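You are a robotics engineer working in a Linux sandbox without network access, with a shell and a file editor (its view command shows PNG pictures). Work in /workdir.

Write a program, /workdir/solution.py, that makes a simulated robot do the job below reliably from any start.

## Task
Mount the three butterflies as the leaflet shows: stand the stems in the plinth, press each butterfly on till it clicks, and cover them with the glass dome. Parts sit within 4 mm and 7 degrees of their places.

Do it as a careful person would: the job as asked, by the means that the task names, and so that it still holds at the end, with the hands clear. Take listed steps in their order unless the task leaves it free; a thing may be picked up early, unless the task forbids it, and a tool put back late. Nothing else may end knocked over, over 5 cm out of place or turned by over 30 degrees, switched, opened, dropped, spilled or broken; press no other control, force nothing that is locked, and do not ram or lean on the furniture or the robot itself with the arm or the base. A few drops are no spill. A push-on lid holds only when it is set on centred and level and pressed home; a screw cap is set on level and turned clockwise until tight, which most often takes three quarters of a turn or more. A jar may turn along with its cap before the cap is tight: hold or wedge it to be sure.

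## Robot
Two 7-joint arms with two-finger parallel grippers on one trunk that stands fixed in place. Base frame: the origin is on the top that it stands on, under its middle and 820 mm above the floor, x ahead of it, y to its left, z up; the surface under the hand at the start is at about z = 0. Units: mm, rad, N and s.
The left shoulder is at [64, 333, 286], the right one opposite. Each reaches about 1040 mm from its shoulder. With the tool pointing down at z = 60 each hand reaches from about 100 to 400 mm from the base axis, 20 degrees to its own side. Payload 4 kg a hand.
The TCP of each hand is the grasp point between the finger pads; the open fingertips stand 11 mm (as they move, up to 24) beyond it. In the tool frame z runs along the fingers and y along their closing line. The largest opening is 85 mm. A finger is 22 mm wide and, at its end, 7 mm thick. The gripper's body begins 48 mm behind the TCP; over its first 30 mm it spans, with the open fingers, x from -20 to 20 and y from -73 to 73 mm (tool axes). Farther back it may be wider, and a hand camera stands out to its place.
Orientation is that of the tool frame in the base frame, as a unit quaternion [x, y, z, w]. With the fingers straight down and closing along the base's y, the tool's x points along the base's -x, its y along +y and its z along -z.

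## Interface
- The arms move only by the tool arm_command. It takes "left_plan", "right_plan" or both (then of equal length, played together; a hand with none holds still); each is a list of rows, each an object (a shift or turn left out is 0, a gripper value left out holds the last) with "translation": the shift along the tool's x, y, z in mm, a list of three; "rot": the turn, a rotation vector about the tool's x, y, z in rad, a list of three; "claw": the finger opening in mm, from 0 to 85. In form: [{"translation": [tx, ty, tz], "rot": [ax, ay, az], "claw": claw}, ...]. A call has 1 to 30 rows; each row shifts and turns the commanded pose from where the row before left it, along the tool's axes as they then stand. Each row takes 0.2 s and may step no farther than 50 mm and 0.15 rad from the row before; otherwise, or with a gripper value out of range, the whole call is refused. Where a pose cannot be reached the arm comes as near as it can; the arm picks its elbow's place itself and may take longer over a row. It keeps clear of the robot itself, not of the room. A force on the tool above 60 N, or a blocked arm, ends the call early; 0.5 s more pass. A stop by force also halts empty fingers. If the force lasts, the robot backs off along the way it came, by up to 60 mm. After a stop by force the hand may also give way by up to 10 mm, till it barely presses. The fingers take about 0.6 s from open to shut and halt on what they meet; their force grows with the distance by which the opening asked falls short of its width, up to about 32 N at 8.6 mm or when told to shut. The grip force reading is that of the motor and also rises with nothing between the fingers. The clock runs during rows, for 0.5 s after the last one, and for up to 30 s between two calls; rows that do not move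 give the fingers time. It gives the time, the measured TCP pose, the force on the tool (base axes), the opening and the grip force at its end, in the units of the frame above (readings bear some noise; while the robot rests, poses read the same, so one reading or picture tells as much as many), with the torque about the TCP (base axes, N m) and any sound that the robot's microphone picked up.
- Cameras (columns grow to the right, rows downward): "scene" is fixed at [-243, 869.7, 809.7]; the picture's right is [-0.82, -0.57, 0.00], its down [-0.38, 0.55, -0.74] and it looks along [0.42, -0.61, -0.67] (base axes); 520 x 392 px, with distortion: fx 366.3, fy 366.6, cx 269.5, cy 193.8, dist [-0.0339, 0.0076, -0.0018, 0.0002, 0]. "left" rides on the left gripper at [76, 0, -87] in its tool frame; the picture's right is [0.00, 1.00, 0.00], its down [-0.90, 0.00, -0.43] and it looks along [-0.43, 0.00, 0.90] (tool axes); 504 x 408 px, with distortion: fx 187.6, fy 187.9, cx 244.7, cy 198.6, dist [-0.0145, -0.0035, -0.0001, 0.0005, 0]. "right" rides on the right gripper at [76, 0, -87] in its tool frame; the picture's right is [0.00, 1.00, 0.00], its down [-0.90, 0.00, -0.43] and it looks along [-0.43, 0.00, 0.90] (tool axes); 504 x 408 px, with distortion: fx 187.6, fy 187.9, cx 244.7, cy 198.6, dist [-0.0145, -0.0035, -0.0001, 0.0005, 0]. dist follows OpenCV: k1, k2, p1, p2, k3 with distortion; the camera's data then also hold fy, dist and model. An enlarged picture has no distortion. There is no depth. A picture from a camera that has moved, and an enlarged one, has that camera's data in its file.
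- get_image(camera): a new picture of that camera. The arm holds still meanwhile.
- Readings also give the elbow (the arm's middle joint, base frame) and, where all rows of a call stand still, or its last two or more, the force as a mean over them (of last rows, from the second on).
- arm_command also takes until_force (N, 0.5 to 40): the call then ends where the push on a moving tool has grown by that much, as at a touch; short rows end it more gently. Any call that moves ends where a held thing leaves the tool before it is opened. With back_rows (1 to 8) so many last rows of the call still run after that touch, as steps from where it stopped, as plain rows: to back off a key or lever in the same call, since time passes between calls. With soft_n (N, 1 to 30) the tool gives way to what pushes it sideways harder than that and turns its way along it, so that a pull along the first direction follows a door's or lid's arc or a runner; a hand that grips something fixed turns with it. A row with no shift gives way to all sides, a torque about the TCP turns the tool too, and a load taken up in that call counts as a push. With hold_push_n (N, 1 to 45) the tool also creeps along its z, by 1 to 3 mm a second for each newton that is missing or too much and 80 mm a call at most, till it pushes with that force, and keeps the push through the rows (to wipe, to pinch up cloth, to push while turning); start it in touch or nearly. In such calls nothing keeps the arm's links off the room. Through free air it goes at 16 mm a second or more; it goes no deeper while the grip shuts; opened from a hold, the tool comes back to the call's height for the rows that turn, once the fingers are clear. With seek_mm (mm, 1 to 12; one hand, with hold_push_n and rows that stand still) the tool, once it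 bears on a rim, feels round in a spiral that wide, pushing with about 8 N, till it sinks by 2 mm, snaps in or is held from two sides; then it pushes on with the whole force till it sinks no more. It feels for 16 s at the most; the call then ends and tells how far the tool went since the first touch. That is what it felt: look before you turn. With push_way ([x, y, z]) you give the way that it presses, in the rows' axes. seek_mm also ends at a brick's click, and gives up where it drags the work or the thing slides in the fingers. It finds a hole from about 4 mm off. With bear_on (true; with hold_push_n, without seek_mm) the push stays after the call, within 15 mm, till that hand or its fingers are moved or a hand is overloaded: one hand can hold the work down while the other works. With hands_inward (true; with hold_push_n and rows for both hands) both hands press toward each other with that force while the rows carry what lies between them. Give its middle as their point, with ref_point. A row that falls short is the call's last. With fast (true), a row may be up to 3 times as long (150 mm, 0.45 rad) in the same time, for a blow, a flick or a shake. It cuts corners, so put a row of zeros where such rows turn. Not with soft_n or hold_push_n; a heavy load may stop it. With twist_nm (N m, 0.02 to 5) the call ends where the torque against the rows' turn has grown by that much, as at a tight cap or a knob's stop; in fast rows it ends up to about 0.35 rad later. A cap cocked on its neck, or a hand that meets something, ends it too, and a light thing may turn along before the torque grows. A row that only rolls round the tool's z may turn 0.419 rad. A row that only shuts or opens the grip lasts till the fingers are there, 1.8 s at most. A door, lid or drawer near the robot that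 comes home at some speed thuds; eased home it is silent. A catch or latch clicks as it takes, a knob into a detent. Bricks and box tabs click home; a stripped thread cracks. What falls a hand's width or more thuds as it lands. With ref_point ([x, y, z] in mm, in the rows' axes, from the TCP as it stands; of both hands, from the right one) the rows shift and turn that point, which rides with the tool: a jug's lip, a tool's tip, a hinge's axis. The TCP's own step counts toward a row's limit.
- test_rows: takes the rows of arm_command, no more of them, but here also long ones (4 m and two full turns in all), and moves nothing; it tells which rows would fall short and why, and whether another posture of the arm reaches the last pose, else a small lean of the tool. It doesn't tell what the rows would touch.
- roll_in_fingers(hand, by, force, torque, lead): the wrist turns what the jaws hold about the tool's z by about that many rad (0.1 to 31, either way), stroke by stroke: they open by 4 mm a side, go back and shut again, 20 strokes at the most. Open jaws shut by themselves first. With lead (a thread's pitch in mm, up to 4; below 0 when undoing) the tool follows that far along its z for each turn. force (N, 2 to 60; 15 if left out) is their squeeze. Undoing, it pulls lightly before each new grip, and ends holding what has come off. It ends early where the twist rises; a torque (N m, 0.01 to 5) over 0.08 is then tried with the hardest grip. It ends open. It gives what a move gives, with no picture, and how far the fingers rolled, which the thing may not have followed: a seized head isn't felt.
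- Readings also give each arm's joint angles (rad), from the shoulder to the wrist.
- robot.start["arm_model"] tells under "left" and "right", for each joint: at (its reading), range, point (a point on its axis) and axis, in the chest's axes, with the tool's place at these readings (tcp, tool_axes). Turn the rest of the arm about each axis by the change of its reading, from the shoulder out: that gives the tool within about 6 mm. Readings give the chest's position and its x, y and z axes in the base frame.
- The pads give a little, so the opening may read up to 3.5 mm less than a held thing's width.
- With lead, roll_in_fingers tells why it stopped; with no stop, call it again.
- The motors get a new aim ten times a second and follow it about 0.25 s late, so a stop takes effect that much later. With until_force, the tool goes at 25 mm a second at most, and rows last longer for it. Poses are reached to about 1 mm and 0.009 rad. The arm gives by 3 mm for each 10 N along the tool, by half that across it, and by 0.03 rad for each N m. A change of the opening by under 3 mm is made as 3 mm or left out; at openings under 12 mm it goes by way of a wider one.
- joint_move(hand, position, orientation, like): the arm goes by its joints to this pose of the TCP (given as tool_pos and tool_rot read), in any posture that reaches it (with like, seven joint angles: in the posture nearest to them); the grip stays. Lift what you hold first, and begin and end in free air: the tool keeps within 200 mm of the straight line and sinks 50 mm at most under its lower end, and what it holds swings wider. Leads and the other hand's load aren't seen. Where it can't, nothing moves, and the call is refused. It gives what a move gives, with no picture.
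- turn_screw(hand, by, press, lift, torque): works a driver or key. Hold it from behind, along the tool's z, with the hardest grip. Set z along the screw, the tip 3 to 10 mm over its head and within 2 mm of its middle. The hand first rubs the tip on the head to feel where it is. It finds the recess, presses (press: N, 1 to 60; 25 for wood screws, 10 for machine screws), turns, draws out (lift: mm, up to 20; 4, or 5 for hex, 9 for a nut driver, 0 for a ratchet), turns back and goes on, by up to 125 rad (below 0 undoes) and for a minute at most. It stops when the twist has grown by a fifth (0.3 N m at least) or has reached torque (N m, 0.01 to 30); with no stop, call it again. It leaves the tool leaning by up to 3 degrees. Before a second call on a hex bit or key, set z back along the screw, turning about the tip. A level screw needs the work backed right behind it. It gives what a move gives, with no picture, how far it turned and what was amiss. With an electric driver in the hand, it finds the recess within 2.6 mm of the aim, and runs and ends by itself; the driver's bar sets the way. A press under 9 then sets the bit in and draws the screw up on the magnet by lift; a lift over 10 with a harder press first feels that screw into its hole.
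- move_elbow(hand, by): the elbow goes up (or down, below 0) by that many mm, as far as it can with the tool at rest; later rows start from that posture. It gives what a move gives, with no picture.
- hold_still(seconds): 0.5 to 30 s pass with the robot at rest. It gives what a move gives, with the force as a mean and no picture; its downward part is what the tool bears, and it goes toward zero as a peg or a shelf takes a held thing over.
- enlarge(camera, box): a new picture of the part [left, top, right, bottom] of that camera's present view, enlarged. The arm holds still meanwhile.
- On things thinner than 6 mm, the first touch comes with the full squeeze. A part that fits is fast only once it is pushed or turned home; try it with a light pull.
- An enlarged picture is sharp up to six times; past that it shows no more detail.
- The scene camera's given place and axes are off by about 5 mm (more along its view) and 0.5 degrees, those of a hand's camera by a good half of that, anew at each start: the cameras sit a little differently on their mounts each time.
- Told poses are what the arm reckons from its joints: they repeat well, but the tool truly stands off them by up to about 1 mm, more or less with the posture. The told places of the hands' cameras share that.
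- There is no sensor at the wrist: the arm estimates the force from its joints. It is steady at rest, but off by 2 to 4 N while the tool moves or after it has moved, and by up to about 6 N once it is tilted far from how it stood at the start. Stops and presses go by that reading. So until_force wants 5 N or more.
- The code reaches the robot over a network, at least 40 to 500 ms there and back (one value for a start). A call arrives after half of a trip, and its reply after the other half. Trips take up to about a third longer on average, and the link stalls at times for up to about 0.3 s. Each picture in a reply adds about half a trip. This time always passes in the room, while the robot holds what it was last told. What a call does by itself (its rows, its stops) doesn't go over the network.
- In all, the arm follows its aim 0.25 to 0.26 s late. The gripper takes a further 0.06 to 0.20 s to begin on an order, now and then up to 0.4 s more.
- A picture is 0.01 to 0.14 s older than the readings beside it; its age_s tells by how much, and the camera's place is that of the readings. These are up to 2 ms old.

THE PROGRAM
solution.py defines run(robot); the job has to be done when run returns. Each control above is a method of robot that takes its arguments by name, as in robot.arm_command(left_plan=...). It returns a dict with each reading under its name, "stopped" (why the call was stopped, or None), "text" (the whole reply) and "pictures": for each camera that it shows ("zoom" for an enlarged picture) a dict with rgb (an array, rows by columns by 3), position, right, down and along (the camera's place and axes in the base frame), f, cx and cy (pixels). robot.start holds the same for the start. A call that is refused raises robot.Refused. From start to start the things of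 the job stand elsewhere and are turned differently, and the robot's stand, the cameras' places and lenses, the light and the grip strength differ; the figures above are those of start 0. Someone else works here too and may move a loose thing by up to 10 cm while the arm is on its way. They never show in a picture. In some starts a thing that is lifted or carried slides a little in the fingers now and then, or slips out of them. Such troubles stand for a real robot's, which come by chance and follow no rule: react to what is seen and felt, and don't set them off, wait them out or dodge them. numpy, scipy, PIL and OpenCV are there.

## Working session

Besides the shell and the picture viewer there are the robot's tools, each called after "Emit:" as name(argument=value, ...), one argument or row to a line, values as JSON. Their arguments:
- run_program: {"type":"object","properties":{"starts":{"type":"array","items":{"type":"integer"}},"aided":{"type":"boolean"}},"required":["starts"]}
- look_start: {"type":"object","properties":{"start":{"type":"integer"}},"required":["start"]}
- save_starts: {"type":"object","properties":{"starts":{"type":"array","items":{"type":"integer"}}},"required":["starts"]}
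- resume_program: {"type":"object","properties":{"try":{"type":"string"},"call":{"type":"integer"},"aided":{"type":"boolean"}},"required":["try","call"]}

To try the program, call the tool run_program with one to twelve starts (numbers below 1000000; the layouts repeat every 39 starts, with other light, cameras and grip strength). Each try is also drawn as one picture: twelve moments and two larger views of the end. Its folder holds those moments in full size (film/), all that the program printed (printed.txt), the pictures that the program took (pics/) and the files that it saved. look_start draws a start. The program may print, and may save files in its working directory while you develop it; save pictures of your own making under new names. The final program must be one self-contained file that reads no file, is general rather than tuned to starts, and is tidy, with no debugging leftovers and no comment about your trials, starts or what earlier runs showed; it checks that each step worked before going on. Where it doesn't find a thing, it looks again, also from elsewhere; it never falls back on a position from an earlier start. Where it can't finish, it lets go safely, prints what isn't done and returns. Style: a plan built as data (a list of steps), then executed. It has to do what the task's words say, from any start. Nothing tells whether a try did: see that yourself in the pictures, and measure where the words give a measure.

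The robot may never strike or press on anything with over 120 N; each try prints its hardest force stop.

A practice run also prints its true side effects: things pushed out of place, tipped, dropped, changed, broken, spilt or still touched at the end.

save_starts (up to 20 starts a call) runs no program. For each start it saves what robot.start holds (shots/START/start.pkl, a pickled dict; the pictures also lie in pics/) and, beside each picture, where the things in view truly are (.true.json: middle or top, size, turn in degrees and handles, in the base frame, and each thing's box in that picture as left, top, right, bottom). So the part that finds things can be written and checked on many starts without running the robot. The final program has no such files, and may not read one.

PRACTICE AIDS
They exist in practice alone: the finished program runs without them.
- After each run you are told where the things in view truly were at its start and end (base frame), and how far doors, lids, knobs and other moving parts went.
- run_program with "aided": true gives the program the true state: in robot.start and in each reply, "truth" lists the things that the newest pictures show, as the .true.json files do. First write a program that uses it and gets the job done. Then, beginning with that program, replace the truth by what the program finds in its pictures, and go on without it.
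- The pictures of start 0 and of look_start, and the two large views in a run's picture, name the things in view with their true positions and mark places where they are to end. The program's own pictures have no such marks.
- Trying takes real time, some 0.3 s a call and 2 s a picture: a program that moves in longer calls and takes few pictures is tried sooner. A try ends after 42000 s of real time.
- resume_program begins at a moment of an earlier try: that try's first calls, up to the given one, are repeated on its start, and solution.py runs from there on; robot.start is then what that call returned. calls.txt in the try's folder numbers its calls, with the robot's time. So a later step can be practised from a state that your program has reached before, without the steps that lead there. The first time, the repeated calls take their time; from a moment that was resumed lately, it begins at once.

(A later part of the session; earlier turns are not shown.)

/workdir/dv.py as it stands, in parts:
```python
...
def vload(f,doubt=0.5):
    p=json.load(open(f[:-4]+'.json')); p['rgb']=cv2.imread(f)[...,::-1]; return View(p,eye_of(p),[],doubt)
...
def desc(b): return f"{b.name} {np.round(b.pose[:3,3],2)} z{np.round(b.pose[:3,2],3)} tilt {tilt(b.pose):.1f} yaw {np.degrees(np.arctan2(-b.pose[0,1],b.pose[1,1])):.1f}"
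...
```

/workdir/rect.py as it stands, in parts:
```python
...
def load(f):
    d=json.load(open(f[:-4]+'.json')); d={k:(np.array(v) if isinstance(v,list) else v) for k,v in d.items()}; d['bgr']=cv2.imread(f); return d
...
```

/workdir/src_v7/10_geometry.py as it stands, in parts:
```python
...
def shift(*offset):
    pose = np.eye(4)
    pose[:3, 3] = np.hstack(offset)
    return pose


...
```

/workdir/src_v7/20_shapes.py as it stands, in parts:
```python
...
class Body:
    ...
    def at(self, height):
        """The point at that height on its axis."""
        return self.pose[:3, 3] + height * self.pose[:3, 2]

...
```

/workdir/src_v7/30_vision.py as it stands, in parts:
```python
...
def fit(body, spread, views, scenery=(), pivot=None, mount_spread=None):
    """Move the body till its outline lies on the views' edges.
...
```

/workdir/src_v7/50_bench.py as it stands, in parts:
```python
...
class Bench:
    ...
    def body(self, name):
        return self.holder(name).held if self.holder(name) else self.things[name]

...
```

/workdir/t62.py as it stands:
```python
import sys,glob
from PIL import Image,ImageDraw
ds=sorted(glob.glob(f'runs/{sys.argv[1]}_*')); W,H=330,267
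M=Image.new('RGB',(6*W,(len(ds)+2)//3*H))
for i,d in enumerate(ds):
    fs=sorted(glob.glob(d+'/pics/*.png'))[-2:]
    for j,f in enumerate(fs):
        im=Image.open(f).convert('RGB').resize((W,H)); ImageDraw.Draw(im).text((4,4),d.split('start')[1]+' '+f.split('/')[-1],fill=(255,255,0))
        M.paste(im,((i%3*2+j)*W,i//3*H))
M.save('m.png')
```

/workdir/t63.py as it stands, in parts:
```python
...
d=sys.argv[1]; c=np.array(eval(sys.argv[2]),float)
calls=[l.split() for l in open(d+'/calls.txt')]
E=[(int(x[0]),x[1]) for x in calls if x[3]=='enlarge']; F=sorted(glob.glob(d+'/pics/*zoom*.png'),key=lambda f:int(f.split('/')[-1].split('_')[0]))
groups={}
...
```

View /workdir/m.png

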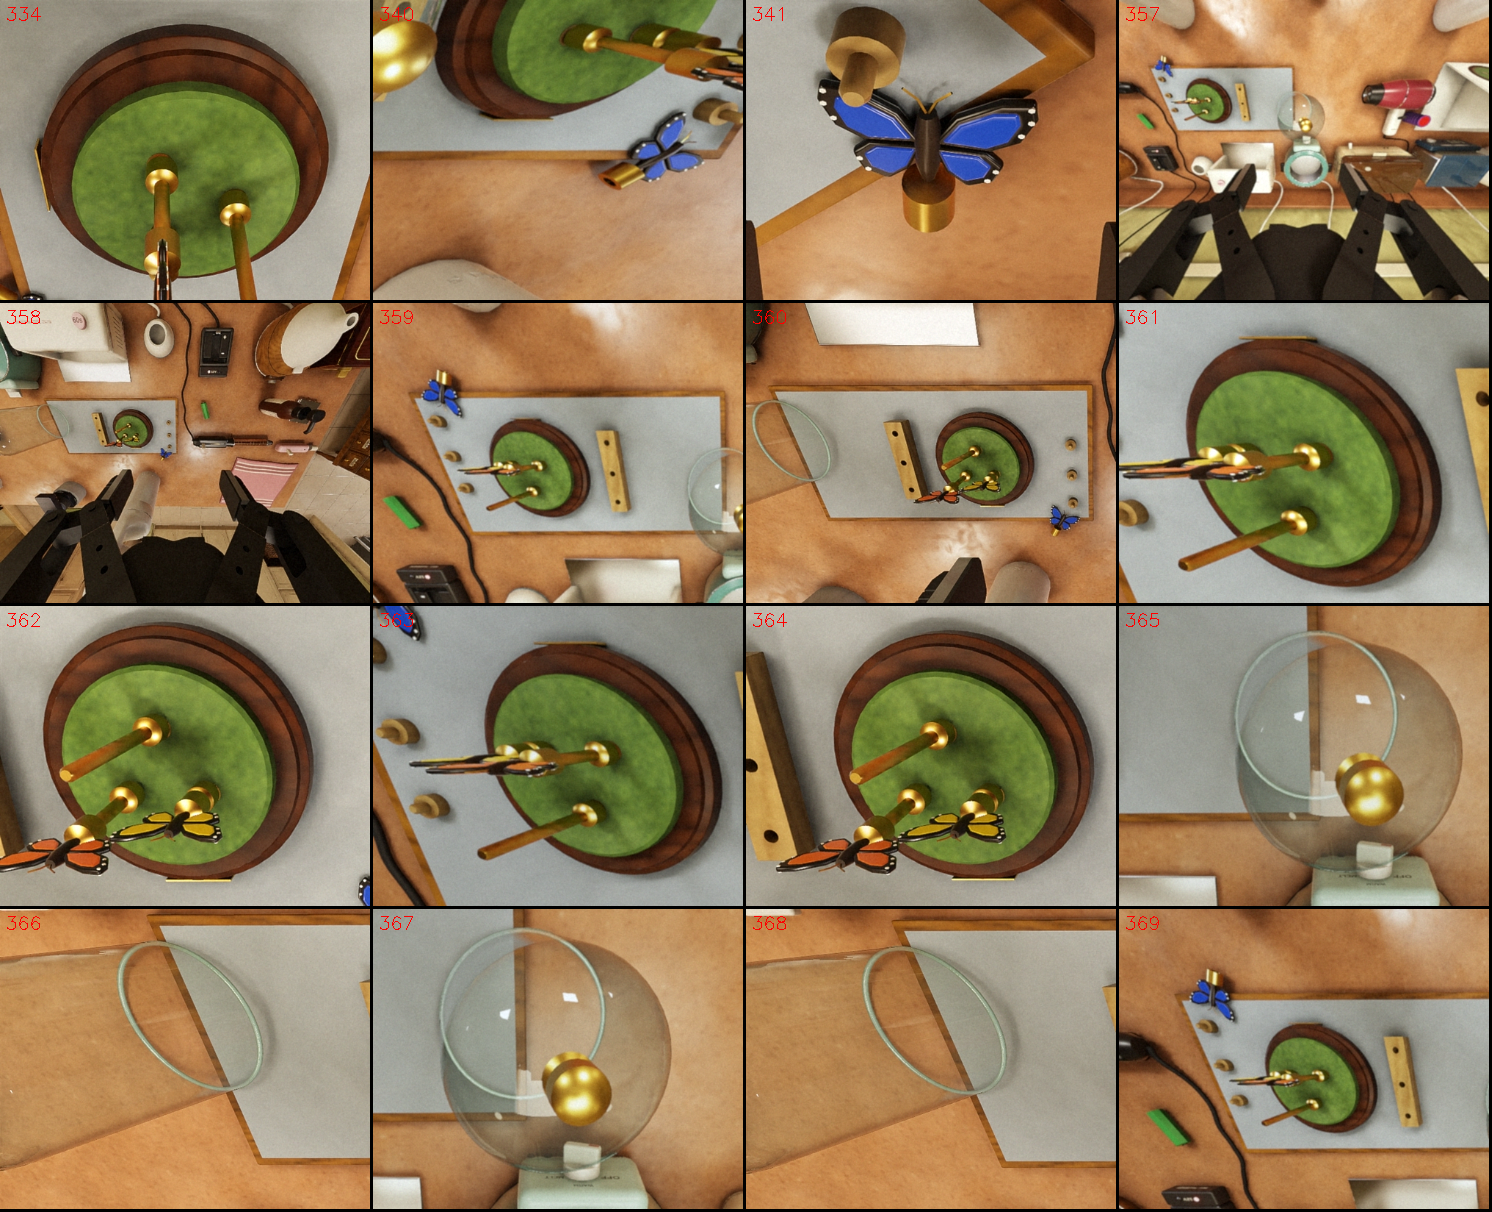

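```bash
cd /workdir && cat > t64.py <<'EOF'
from dv import *
d=sys.argv[1]; c=np.array(eval(sys.argv[2]),float)
calls=[l.split() for l in open(d+'/calls.txt')]
E=[int(x[0]) for x in calls if x[3]=='enlarge']; F=sorted(glob.glob(d+'/pics/*zoom*.png'),key=lambda f:int(f.split('/')[-1].split('_')[0]))
for n in map(int,sys.argv[3:]):
    v=vload(F[E.index(n)],0.01)
    r=fit(Body('board',shift(*c,0)),[4,4,0,0,0,1.5],[v]); p=fit(Body('plinth',shift(*c,8)@shift(0,-56,0)),[4,4,0,0,0,0],[v])
    print(n,desc(r.body),round(r.quality,2),'plinth',p.body.at(0),round(p.quality,2))
EOF
python3 t64.py runs/042_start1342 275,-250 50 359 51 360 293 340 409; grep -h -o '"name": "[^"]*"' shots/*/pics/*.true.json | sort | uniq -c | sort -rn | awk '{$1="";printf "%s;",$0}' | sed 's/"name": //g' | cut -c1-1500; python3 - <<'EOF'
import json
j=json.load(open('/workdir/shots/0/pics/000_scene.true.json')); print(j.keys(), {k:v for k,v in j.items() if k!='things'})
EOF
```

```text
50 board [ 276.07 -249.91    0.  ] z[0. 0. 1.] tilt 0.0 yaw 0.2 0.78 plinth [ 276.13 -305.12    8.  ] 0.7
359 board [ 279.1  -247.94    0.  ] z[0. 0. 1.] tilt 0.0 yaw 0.9 0.89 plinth [ 279.74 -303.3     8.  ] 0.58
51 board [ 275.49 -249.38    0.  ] z[0. 0. 1.] tilt 0.0 yaw -0.1 0.81 plinth [ 275.12 -305.1     8.  ] 0.89
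360 board [ 278.81 -246.72    0.  ] z[0. 0. 1.] tilt 0.0 yaw 0.5 0.85 plinth [ 279.04 -302.84    8.  ] 0.61
293 board [ 275.59 -249.02    0.  ] z[0. 0. 1.] tilt 0.0 yaw 0.4 0.48 plinth [ 276.08 -303.74    8.  ] 0.56
340 board [ 276.41 -246.92    0.  ] z[0. 0. 1.] tilt 0.0 yaw 0.2 0.49 plinth [ 276.67 -303.99    8.  ] 0.57
409 board [ 278.2  -246.81    0.  ] z[0. 0. 1.] tilt 0.0 yaw 0.9 0.66 plinth [ 279.22 -301.83    8.  ] 0.57
 "perfume bottle"; "yellow enamel butterfly"; "short brass stem"; "orange enamel butterfly"; "medium brass stem"; "long brass stem"; "glass dome"; "blue enamel butterfly"; "wax warmer plug"; "nail lamp plug"; "battery charger plug"; "oil diffuser plug"; "curling wand plug"; "lavender oil bottle pump"; "toothbrush charger plug"; "oil diffuser lid"; "curling wand cord"; "ring box"; "wax heat dial"; "make-up lamp switch"; "nail lamp cord"; "lavender oil bottle"; "wax warmer"; "wax warmer cord"; "perfume bottle stopper"; "oil diffuser cord"; "nail lamp button"; "battery charger cord"; "diffuser button"; "curling wand switch"; "rechargeable cell"; "oil diffuser"; "battery charger"; "sprung minus contact"; "roller heater switch"; "ring box lid"; "nail lamp";
dict_keys(['time_s', 'things']) {'time_s': 0.0}
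```

```bash
cd /workdir && python3 t62.py 042 && python3 t64.py runs/041_start6330 325,-250 125 167 444 459 303 349 389 && cat > t65.py <<'EOF'
# longest run of single-row calls (pushes + fine corrections) in each try
import glob,itertools,re
for d in sorted(glob.glob('runs/04[12]_*')):
    c=[l.split() for l in open(d+'/calls.txt')]
    short=[b[3]=='arm_command' and float(b[1])-float(a[1])<1.05*min(float(y[1])-float(x[1]) for x,y in zip(c,c[1:]) if y[3]=='arm_command')+.33 for a,b in zip(c,c[1:])]
    print(d.split('start')[1],sorted((len(list(g)) for k,g in itertools.groupby(short) if k),reverse=True)[:4],end='; ')
print()
# logged tries: forces at which the click came, and presses that ended without one
F=[];n=0
for f in glob.glob('runs/03[0-4]_*/printed.txt'):
    L=[l for l in open(f) if l.startswith('  #')]
    for a,b in zip(L,L[1:]):
        m=re.search(r'F\[([^\]]*)\]',a)
        if re.search('snap|click',b) and m: F.append(float(m.group(1).replace(',',' ').split()[2]))
        m=re.search(r'rows 1 .*F\[([^\]]*)\]',b)
        if m and float(m.group(1).replace(',',' ').split()[2])>46: n+=1
print(len(F),'clicks; force before click max',max(F),'; pushes over 46 N',n)
EOF
python3 t65.py
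```

```text
125 board [ 328.05 -249.33    0.  ] z[0. 0. 1.] tilt 0.0 yaw -0.3 0.18 plinth [ 328.18 -306.98    8.  ] 0.83
167 board [ 325.47 -249.29    0.  ] z[0. 0. 1.] tilt 0.0 yaw -0.3 0.14 plinth [ 328.3  -306.93    8.  ] 0.73
444 board [ 327.95 -249.45    0.  ] z[0. 0. 1.] tilt 0.0 yaw -0.4 0.17 plinth [ 326.4  -304.04    8.  ] 0.64
459 board [ 327.96 -249.43    0.  ] z[0. 0. 1.] tilt 0.0 yaw -0.4 0.16 plinth [ 326.42 -304.03    8.  ] 0.63
303 board [ 324.87 -254.69    0.  ] z[0. 0. 1.] tilt 0.0 yaw -0.5 0.64 plinth [ 325.08 -309.9     8.  ] 0.64
349 board [ 324.13 -254.83    0.  ] z[0. 0. 1.] tilt 0.0 yaw -0.5 0.64 plinth [ 324.28 -310.      8.  ] 0.55
389 board [ 325.06 -254.98    0.  ] z[0. 0. 1.] tilt 0.0 yaw -0.3 0.85 plinth [ 324.26 -310.07    8.  ] 0.54
1142 [10, 5, 4, 4]; 1351 [6, 4, 4, 4]; 1401 [7, 5, 4, 4]; 1510 [5, 4, 4, 4]; 2362 [5, 4, 4, 4]; 2483 [4, 4, 4, 4]; 2646 [8, 4, 4, 2]; 3630 [7, 4, 4, 3]; 4629 [8, 4, 3, 3]; 5523 [9, 7, 5, 4]; 6248 [5, 4, 3, 2]; 6330 [7, 7, 4, 4]; 1342 [7, 4, 4, 4]; 2002 [7, 4, 4, 4]; 2004 [7, 5, 4, 4]; 2432 [7, 6, 4, 4]; 2653 [4, 4, 4, 4]; 4060 [5, 4, 4, 4]; 4077 [10, 4, 4, 4]; 4154 [8, 7, 4, 4]; 6311 [8, 6, 5, 4]; 6313 [7, 4, 4, 3]; 694 [10, 4, 4, 4]; 7532 [9, 7, 6, 6]; 
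78 clicks; force before click max 12.9 ; pushes over 46 N 0
```

View /workdir/m.png

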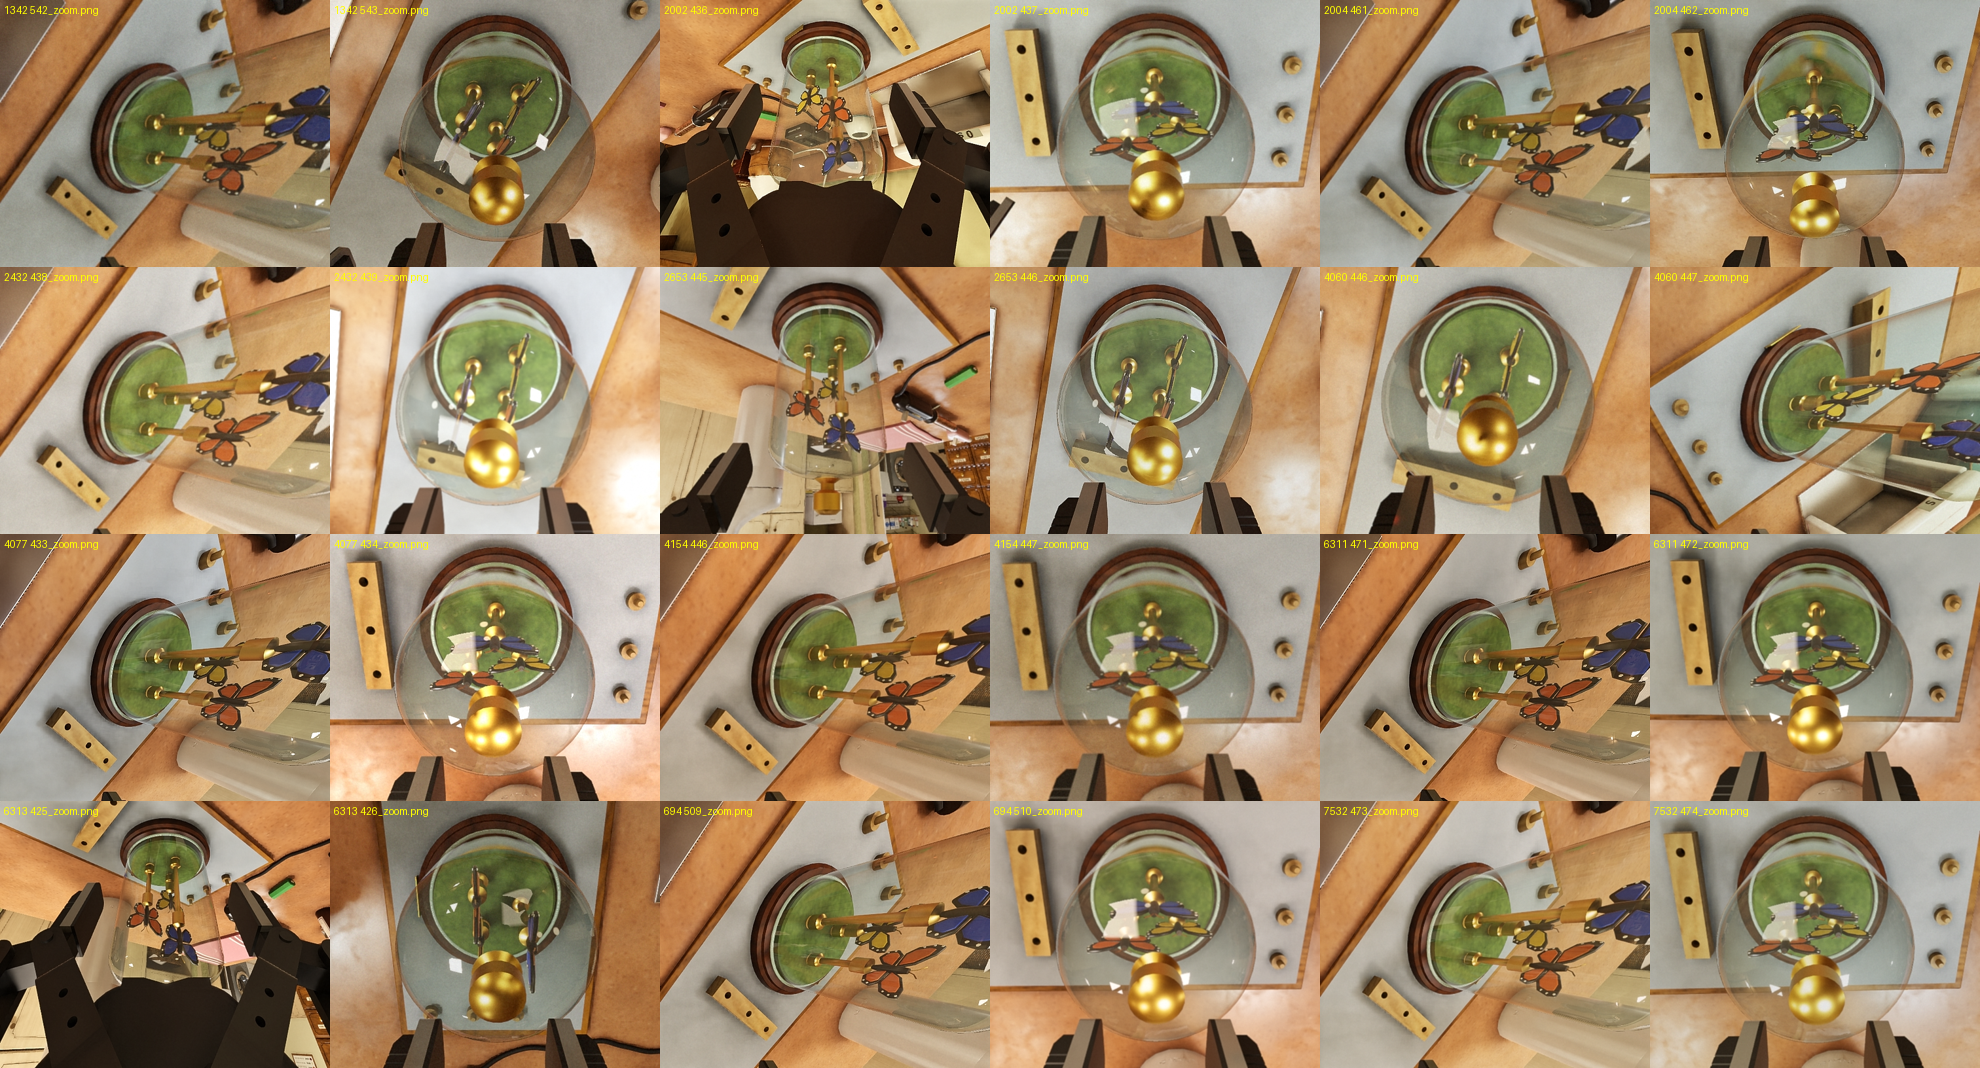

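```bash
cd /workdir && python3 - <<'EOF'
import glob,itertools
for d in sorted(glob.glob('runs/04[12]_*')):
    c=[l.split() for l in open(d+'/calls.txt')]
    D=[(int(b[0]),round(float(b[1])-float(a[1]),1),b[3]) for a,b in zip(c,c[1:])]
    m=min(x[1] for x in D if x[2]=='arm_command')
    for k,g in itertools.groupby(D,lambda x:x[2]=='arm_command' and x[1]<1.05*m+.33):
        g=list(g)
        if k and len(g)>=8:
            i=g[0][0]-2; print(d.split('start')[1],g[0][0],[(x[1] if x[2][0]=='a' else x[2][:3]) for x in D[i-2:i+len(g)+4]])
EOF
cmp solution.py runs/042_start1342/solution.py && cmp solution.py runs/041_start6330/solution.py && echo same; grep -n -i -E "truth|open\(|pickle|json|debug|start [0-9]|trial|sleep" solution.py; grep -n "print(" solution.py; cat runs/04[12]_*/printed.txt | cut -c1-75 | sed 's/row [0-9]* ([a-z]* hand)//' | sort | uniq -c
```

```text
1142 290 [0.8, 2.6, 0.8, 0.7, 0.8, 0.7, 0.8, 0.7, 1.0, 0.7, 0.8, 0.9, 1.6, 'enl', 'enl', 3.0]
2646 333 [2.6, 1.4, 0.8, 0.9, 0.8, 0.8, 0.8, 0.8, 1.0, 1.0, 1.7, 'enl', 'enl', 3.3]
4629 324 [1.7, 2.9, 0.8, 0.8, 0.8, 0.8, 0.8, 0.8, 1.0, 1.0, 1.6, 'enl', 'enl', 3.2]
5523 348 [0.9, 2.9, 0.9, 1.0, 0.9, 0.9, 0.9, 1.0, 0.9, 1.1, 1.1, 1.8, 'enl', 'enl', 3.4]
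4077 327 [0.8, 2.6, 0.8, 0.8, 0.8, 0.8, 0.8, 0.9, 0.8, 0.8, 0.8, 1.0, 1.2, 1.8, 'enl', 'enl']
4154 296 [1.7, 2.8, 0.8, 0.8, 0.8, 0.8, 0.8, 0.8, 1.0, 0.9, 1.1, 1.7, 'enl', 'enl']
6311 268 [0.7, 2.4, 0.7, 0.8, 0.9, 0.7, 1.0, 0.7, 0.8, 1.0, 1.7, 'enl', 'enl', 1.8]
694 370 [1.7, 2.5, 0.9, 0.9, 0.9, 0.8, 0.9, 0.9, 1.1, 0.8, 0.9, 0.9, 1.5, 1.6, 'hol', 1.7]
7532 364 [0.8, 2.6, 0.8, 0.8, 0.9, 0.8, 0.8, 0.8, 0.8, 1.1, 1.0, 1.6, 'enl', 'enl', 3.1]
same
1785:            print("Setback:", setback)
1795:    print("Not mounted: " + ", ".join(undone) if undone else "The butterflies are mounted and covered.")
      1 Setback: cannot find the dome
      1 Setback: stopped in : the held thing left the tool; the 
      1 Setback: stopped in : the held thing left the tool; the c
      2 Setback: stopped in : the held thing left the tool; the co
      2 Setback: the fingers did not get hold of the blue butterfly
      1 Setback: the left arm has fallen short
      1 Setback: the yellow butterfly does not sit right
     24 The butterflies are mounted and covered.
```

```bash
cd /workdir && cp solution.py final_solution_backup.py && cat > solution.py <<'EOF'
def run(robot):
    s = robot.start
    print("HEARD", s.get("heard"), "forces", s["left_wrist_force"], s["right_wrist_force"])
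EOF
```

```text
(no output)
```

Emit:
resume_program(
  try="041_start5523",
  call=354,
)

```text
start 5523: the program ran to its end; ended at 555 s after 0 calls; force stops 0; side effects: dome fly blue is still touched; picture: runs/043_start5523/film.png
truly, at the start (base frame, mm): long brass stem middle [365.0, -153.0, 65.0], turned -90.0 degrees; medium brass stem middle [289.0, -153.0, 50.0], turned -90.0 degrees; short brass stem middle [403.0, -6.0, 31.0], turned 60.0 degrees; glass dome middle [305.0, -67.0, 98.0], turned 88.0 degrees; blue enamel butterfly middle [263.0, -371.0, 38.0], turned -90.0 degrees; orange enamel butterfly middle [347.0, -371.0, 38.0], turned -90.0 degrees; yellow enamel butterfly middle [305.0, -371.0, 38.0], turned -90.0 degrees; nail lamp plug middle [668.0, -100.0, 260.0], turned -90.0 degrees; battery charger plug middle [668.0, -455.0, 260.0], turned -90.0 degrees; curling wand plug middle [668.0, -390.0, 260.0], turned -90.0 degrees; make-up lamp switch middle [668.0, -190.0, 375.0], turned to 50.0 degrees (shut 0.0, open 50.0); wax warmer plug middle [668.0, 100.0, 260.0], turned -90.0 degrees; lavender oil bottle pump middle [399.0, -665.0, 157.0], slid to -0.0 (shut 0.0, open 14.0); oil diffuser plug middle [668.0, -590.0, 260.0], turned -90.0 degrees; toothbrush charger plug middle [668.0, -300.0, 260.0], turned -90.0 degrees; curling wand cord middle [550.0, -397.0, 49.0]
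truly, at the end (base frame, mm): long brass stem middle [347.0, -258.0, 66.0], turned -90.0 degrees; medium brass stem middle [314.0, -238.0, 51.0], turned 165.0 degrees; short brass stem middle [315.0, -274.0, 36.0], turned 121.0 degrees; glass dome middle [305.0, -67.0, 98.0], turned 88.0 degrees; blue enamel butterfly middle [347.0, -259.0, 131.0], turned -90.0 degrees; orange enamel butterfly middle [314.0, -238.0, 101.0], turned -89.0 degrees; yellow enamel butterfly middle [315.0, -274.0, 71.0], turned -90.0 degrees; display plinth middle [325.0, -256.0, 21.0], turned -90.0 degrees; curling wand switch middle [285.0, -480.0, 44.0], turned to -0.0 degrees (shut 0.0, open 50.0); rechargeable cell middle [390.0, -481.0, 8.0], turned -70.0 degrees; butterfly parts board middle [325.0, -200.0, 13.0], turned -90.0 degrees; curling wand middle [290.0, -580.0, 18.0], turned -90.0 degrees; curling wand cord middle [550.0, -397.0, 49.0]; sprung minus contact middle [515.0, -490.0, 24.0], slid to -0.0 (shut 0.0, open 4.0); nail lamp button middle [555.0, -225.0, 109.0], slid to -0.0 (shut 0.0, open 3.0); battery charger middle [528.0, -490.0, 14.0], turned -90.0 degrees
truly, parts that move: make-up lamp switch turns from 0 (shut) to 50 (open) degrees: 50 at the start, 50 to 50 on the way, 50 at the end; lavender oil bottle pump slides from 0 (shut) to 14 (open) mm: -0 at the start, -0 to -0 on the way, -0 at the end; wax heat dial turns from 0 (shut) to 140 (open) degrees: 0 at the start, 0 to 0 on the way, 0 at the end; oil diffuser lid turns from 0 (shut) to 100 (open) degrees: -0 at the start, -0 to -0 on the way, -0 at the end; curling wand switch turns from 0 (shut) to 50 (open) degrees: -0 at the start, -0 to -0 on the way, -0 at the end; nail lamp button slides from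 0 (shut) to 3 (open) mm: -0 at the start, -0 to -0 on the way, -0 at the end; roller heater switch turns from 0 (shut) to 50 (open) degrees: -0 at the start, -0 to -0 on the way, -0 at the end; roller heater lid turns from 0 (shut) to 95 (open) degrees: -0 at the start, -0 to -0 on the way, -0 at the end
HEARD snap forces [-2.4, 2.2, 10.4] [2.3, 1.2, 1.4]
```

Emit:
resume_program(
  try="042_start4077",
  call=335,
)

```text
start 4077: the program ran to its end; ended at 464 s after 0 calls; force stops 0; side effects: dome fly blue is still touched; picture: runs/044_start4077/film.png
truly, at the start (base frame, mm): long brass stem middle [315.0, -203.0, 65.0], turned -90.0 degrees; medium brass stem middle [239.0, -203.0, 50.0], turned -90.0 degrees; short brass stem middle [196.0, -200.0, 31.0], turned -157.0 degrees; glass dome middle [292.0, -63.0, 98.0], turned 139.0 degrees; blue enamel butterfly middle [213.0, -421.0, 38.0], turned -90.0 degrees; orange enamel butterfly middle [297.0, -421.0, 38.0], turned -90.0 degrees; yellow enamel butterfly middle [255.0, -421.0, 38.0], turned -90.0 degrees; wax warmer plug middle [618.0, 50.0, 260.0], turned -90.0 degrees; nail lamp plug middle [618.0, -150.0, 260.0], turned -90.0 degrees; battery charger plug middle [618.0, -505.0, 260.0], turned -90.0 degrees; wax warmer cord middle [604.0, 61.0, 83.0]; curling wand plug middle [618.0, -440.0, 260.0], turned -90.0 degrees; nail lamp cord middle [603.0, -141.0, 81.0]; lavender oil bottle pump middle [349.0, -715.0, 157.0], slid to -0.0 (shut 0.0, open 14.0); oil diffuser plug middle [618.0, -640.0, 260.0], turned -90.0 degrees; make-up lamp switch middle [618.0, -240.0, 375.0], turned to 50.0 degrees (shut 0.0, open 50.0)
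truly, at the end (base frame, mm): long brass stem middle [296.0, -308.0, 66.0], turned -90.0 degrees; medium brass stem middle [264.0, -288.0, 51.0], turned -120.0 degrees; short brass stem middle [264.0, -324.0, 36.0], turned -88.0 degrees; glass dome middle [292.0, -63.0, 98.0], turned 139.0 degrees; blue enamel butterfly middle [297.0, -310.0, 131.0], turned -92.0 degrees; orange enamel butterfly middle [264.0, -288.0, 101.0], turned 90.0 degrees; yellow enamel butterfly middle [264.0, -324.0, 71.0], turned -90.0 degrees; display plinth middle [275.0, -306.0, 21.0], turned -90.0 degrees; curling wand switch middle [235.0, -530.0, 44.0], turned to -0.0 degrees (shut 0.0, open 50.0); rechargeable cell middle [341.0, -531.0, 8.0], turned -70.0 degrees; butterfly parts board middle [275.0, -250.0, 13.0], turned -90.0 degrees; curling wand middle [240.0, -630.0, 18.0], turned -90.0 degrees; curling wand cord middle [500.0, -446.0, 49.0]; sprung minus contact middle [465.0, -540.0, 24.0], slid to -0.0 (shut 0.0, open 4.0); nail lamp button middle [505.0, -275.0, 109.0], slid to -0.0 (shut 0.0, open 3.0); battery charger middle [478.0, -540.0, 14.0], turned -90.0 degrees
truly, parts that move: lavender oil bottle pump slides from 0 (shut) to 14 (open) mm: -0 at the start, -0 to -0 on the way, -0 at the end; make-up lamp switch turns from 0 (shut) to 50 (open) degrees: 50 at the start, 50 to 50 on the way, 50 at the end; oil diffuser lid turns from 0 (shut) to 100 (open) degrees: -0 at the start, -0 to -0 on the way, -0 at the end; wax heat dial turns from 0 (shut) to 140 (open) degrees: 0 at the start, 0 to 0 on the way, 0 at the end; curling wand switch turns from 0 (shut) to 50 (open) degrees: -0 at the start, -0 to -0 on the way, -0 at the end; nail lamp button slides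 from 0 (shut) to 3 (open) mm: -0 at the start, -0 to -0 on the way, -0 at the end; roller heater switch turns from 0 (shut) to 50 (open) degrees: -0 at the start, -0 to -0 on the way, -0 at the end; roller heater lid turns from 0 (shut) to 95 (open) degrees: -0 at the start, -0 to -0 on the way, -0 at the end
HEARD snap forces [-1.1, 0.3, 17.7] [-0.1, 0.8, 0.1]
```

Emit:
resume_program(
  try="042_start7532",
  call=370,
)

```text
start 7532: the program ran to its end; ended at 568 s after 0 calls; force stops 0; side effects: dome fly blue is still touched; picture: runs/045_start7532/film.png
truly, at the start (base frame, mm): long brass stem middle [315.0, -203.0, 65.0], turned -90.0 degrees; medium brass stem middle [239.0, -203.0, 50.0], turned -90.0 degrees; short brass stem middle [277.0, -203.0, 35.0], turned -90.0 degrees; glass dome middle [286.0, -62.0, 98.0], turned 67.0 degrees; blue enamel butterfly middle [202.0, -435.0, 15.0], turned 17.0 degrees; orange enamel butterfly middle [297.0, -421.0, 38.0], turned -90.0 degrees; yellow enamel butterfly middle [255.0, -421.0, 38.0], turned -90.0 degrees; battery charger plug middle [618.0, -505.0, 260.0], turned -90.0 degrees; curling wand plug middle [618.0, -440.0, 260.0], turned -90.0 degrees; nail lamp plug middle [618.0, -150.0, 260.0], turned -90.0 degrees; wax warmer plug middle [618.0, 50.0, 260.0], turned -90.0 degrees; make-up lamp switch middle [618.0, -240.0, 375.0], turned to 50.0 degrees (shut 0.0, open 50.0); toothbrush charger plug middle [618.0, -350.0, 260.0], turned -90.0 degrees; battery charger cord middle [599.0, -489.0, 86.0]; curling wand cord middle [500.0, -447.0, 49.0]; perfume bottle middle [539.0, -533.0, 515.0], turned -92.0 degrees
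truly, at the end (base frame, mm): long brass stem middle [297.0, -307.0, 66.0], turned -90.0 degrees; medium brass stem middle [266.0, -287.0, 51.0], turned -120.0 degrees; short brass stem middle [265.0, -323.0, 36.0], turned -15.0 degrees; glass dome middle [286.0, -62.0, 98.0], turned 67.0 degrees; blue enamel butterfly middle [298.0, -307.0, 131.0], turned 89.0 degrees; orange enamel butterfly middle [266.0, -287.0, 101.0], turned 90.0 degrees; yellow enamel butterfly middle [265.0, -323.0, 71.0], turned -90.0 degrees; display plinth middle [276.0, -306.0, 21.0], turned -90.0 degrees; curling wand switch middle [235.0, -530.0, 44.0], turned to -0.0 degrees (shut 0.0, open 50.0); rechargeable cell middle [340.0, -531.0, 8.0], turned -70.0 degrees; butterfly parts board middle [275.0, -250.0, 13.0], turned -90.0 degrees; curling wand middle [240.0, -630.0, 18.0], turned -90.0 degrees; curling wand cord middle [500.0, -447.0, 49.0]; nail lamp button middle [505.0, -275.0, 109.0], slid to -0.0 (shut 0.0, open 3.0); sprung minus contact middle [465.0, -540.0, 24.0], slid to -0.0 (shut 0.0, open 4.0); battery charger middle [478.0, -540.0, 14.0], turned -90.0 degrees
truly, parts that move: make-up lamp switch turns from 0 (shut) to 50 (open) degrees: 50 at the start, 50 to 50 on the way, 50 at the end; oil diffuser lid turns from 0 (shut) to 100 (open) degrees: -0 at the start, -0 to -0 on the way, -0 at the end; lavender oil bottle pump slides from 0 (shut) to 14 (open) mm: -0 at the start, -0 to -0 on the way, -0 at the end; wax heat dial turns from 0 (shut) to 140 (open) degrees: 0 at the start, 0 to 0 on the way, 0 at the end; curling wand switch turns from 0 (shut) to 50 (open) degrees: -0 at the start, -0 to -0 on the way, -0 at the end; ring box lid turns from 0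 (shut) to 115 (open) degrees: -0 at the start, -0 to -0 on the way, -0 at the end; nail lamp button slides from 0 (shut) to 3 (open) mm: -0 at the start, -0 to -0 on the way, -0 at the end; roller heater switch turns from 0 (shut) to 50 (open) degrees: -0 at the start, -0 to -0 on the way, -0 at the end
HEARD snap forces [-0.1, 2.3, 11.1] [-3.2, -1.1, 0.0]
```

```bash
cd /workdir && cp final_solution_backup.py solution.py && cmp solution.py runs/042_start1342/solution.py && python3 -m py_compile solution.py && echo restored && wc -l solution.py
```

```text
restored
1795 solution.py
```

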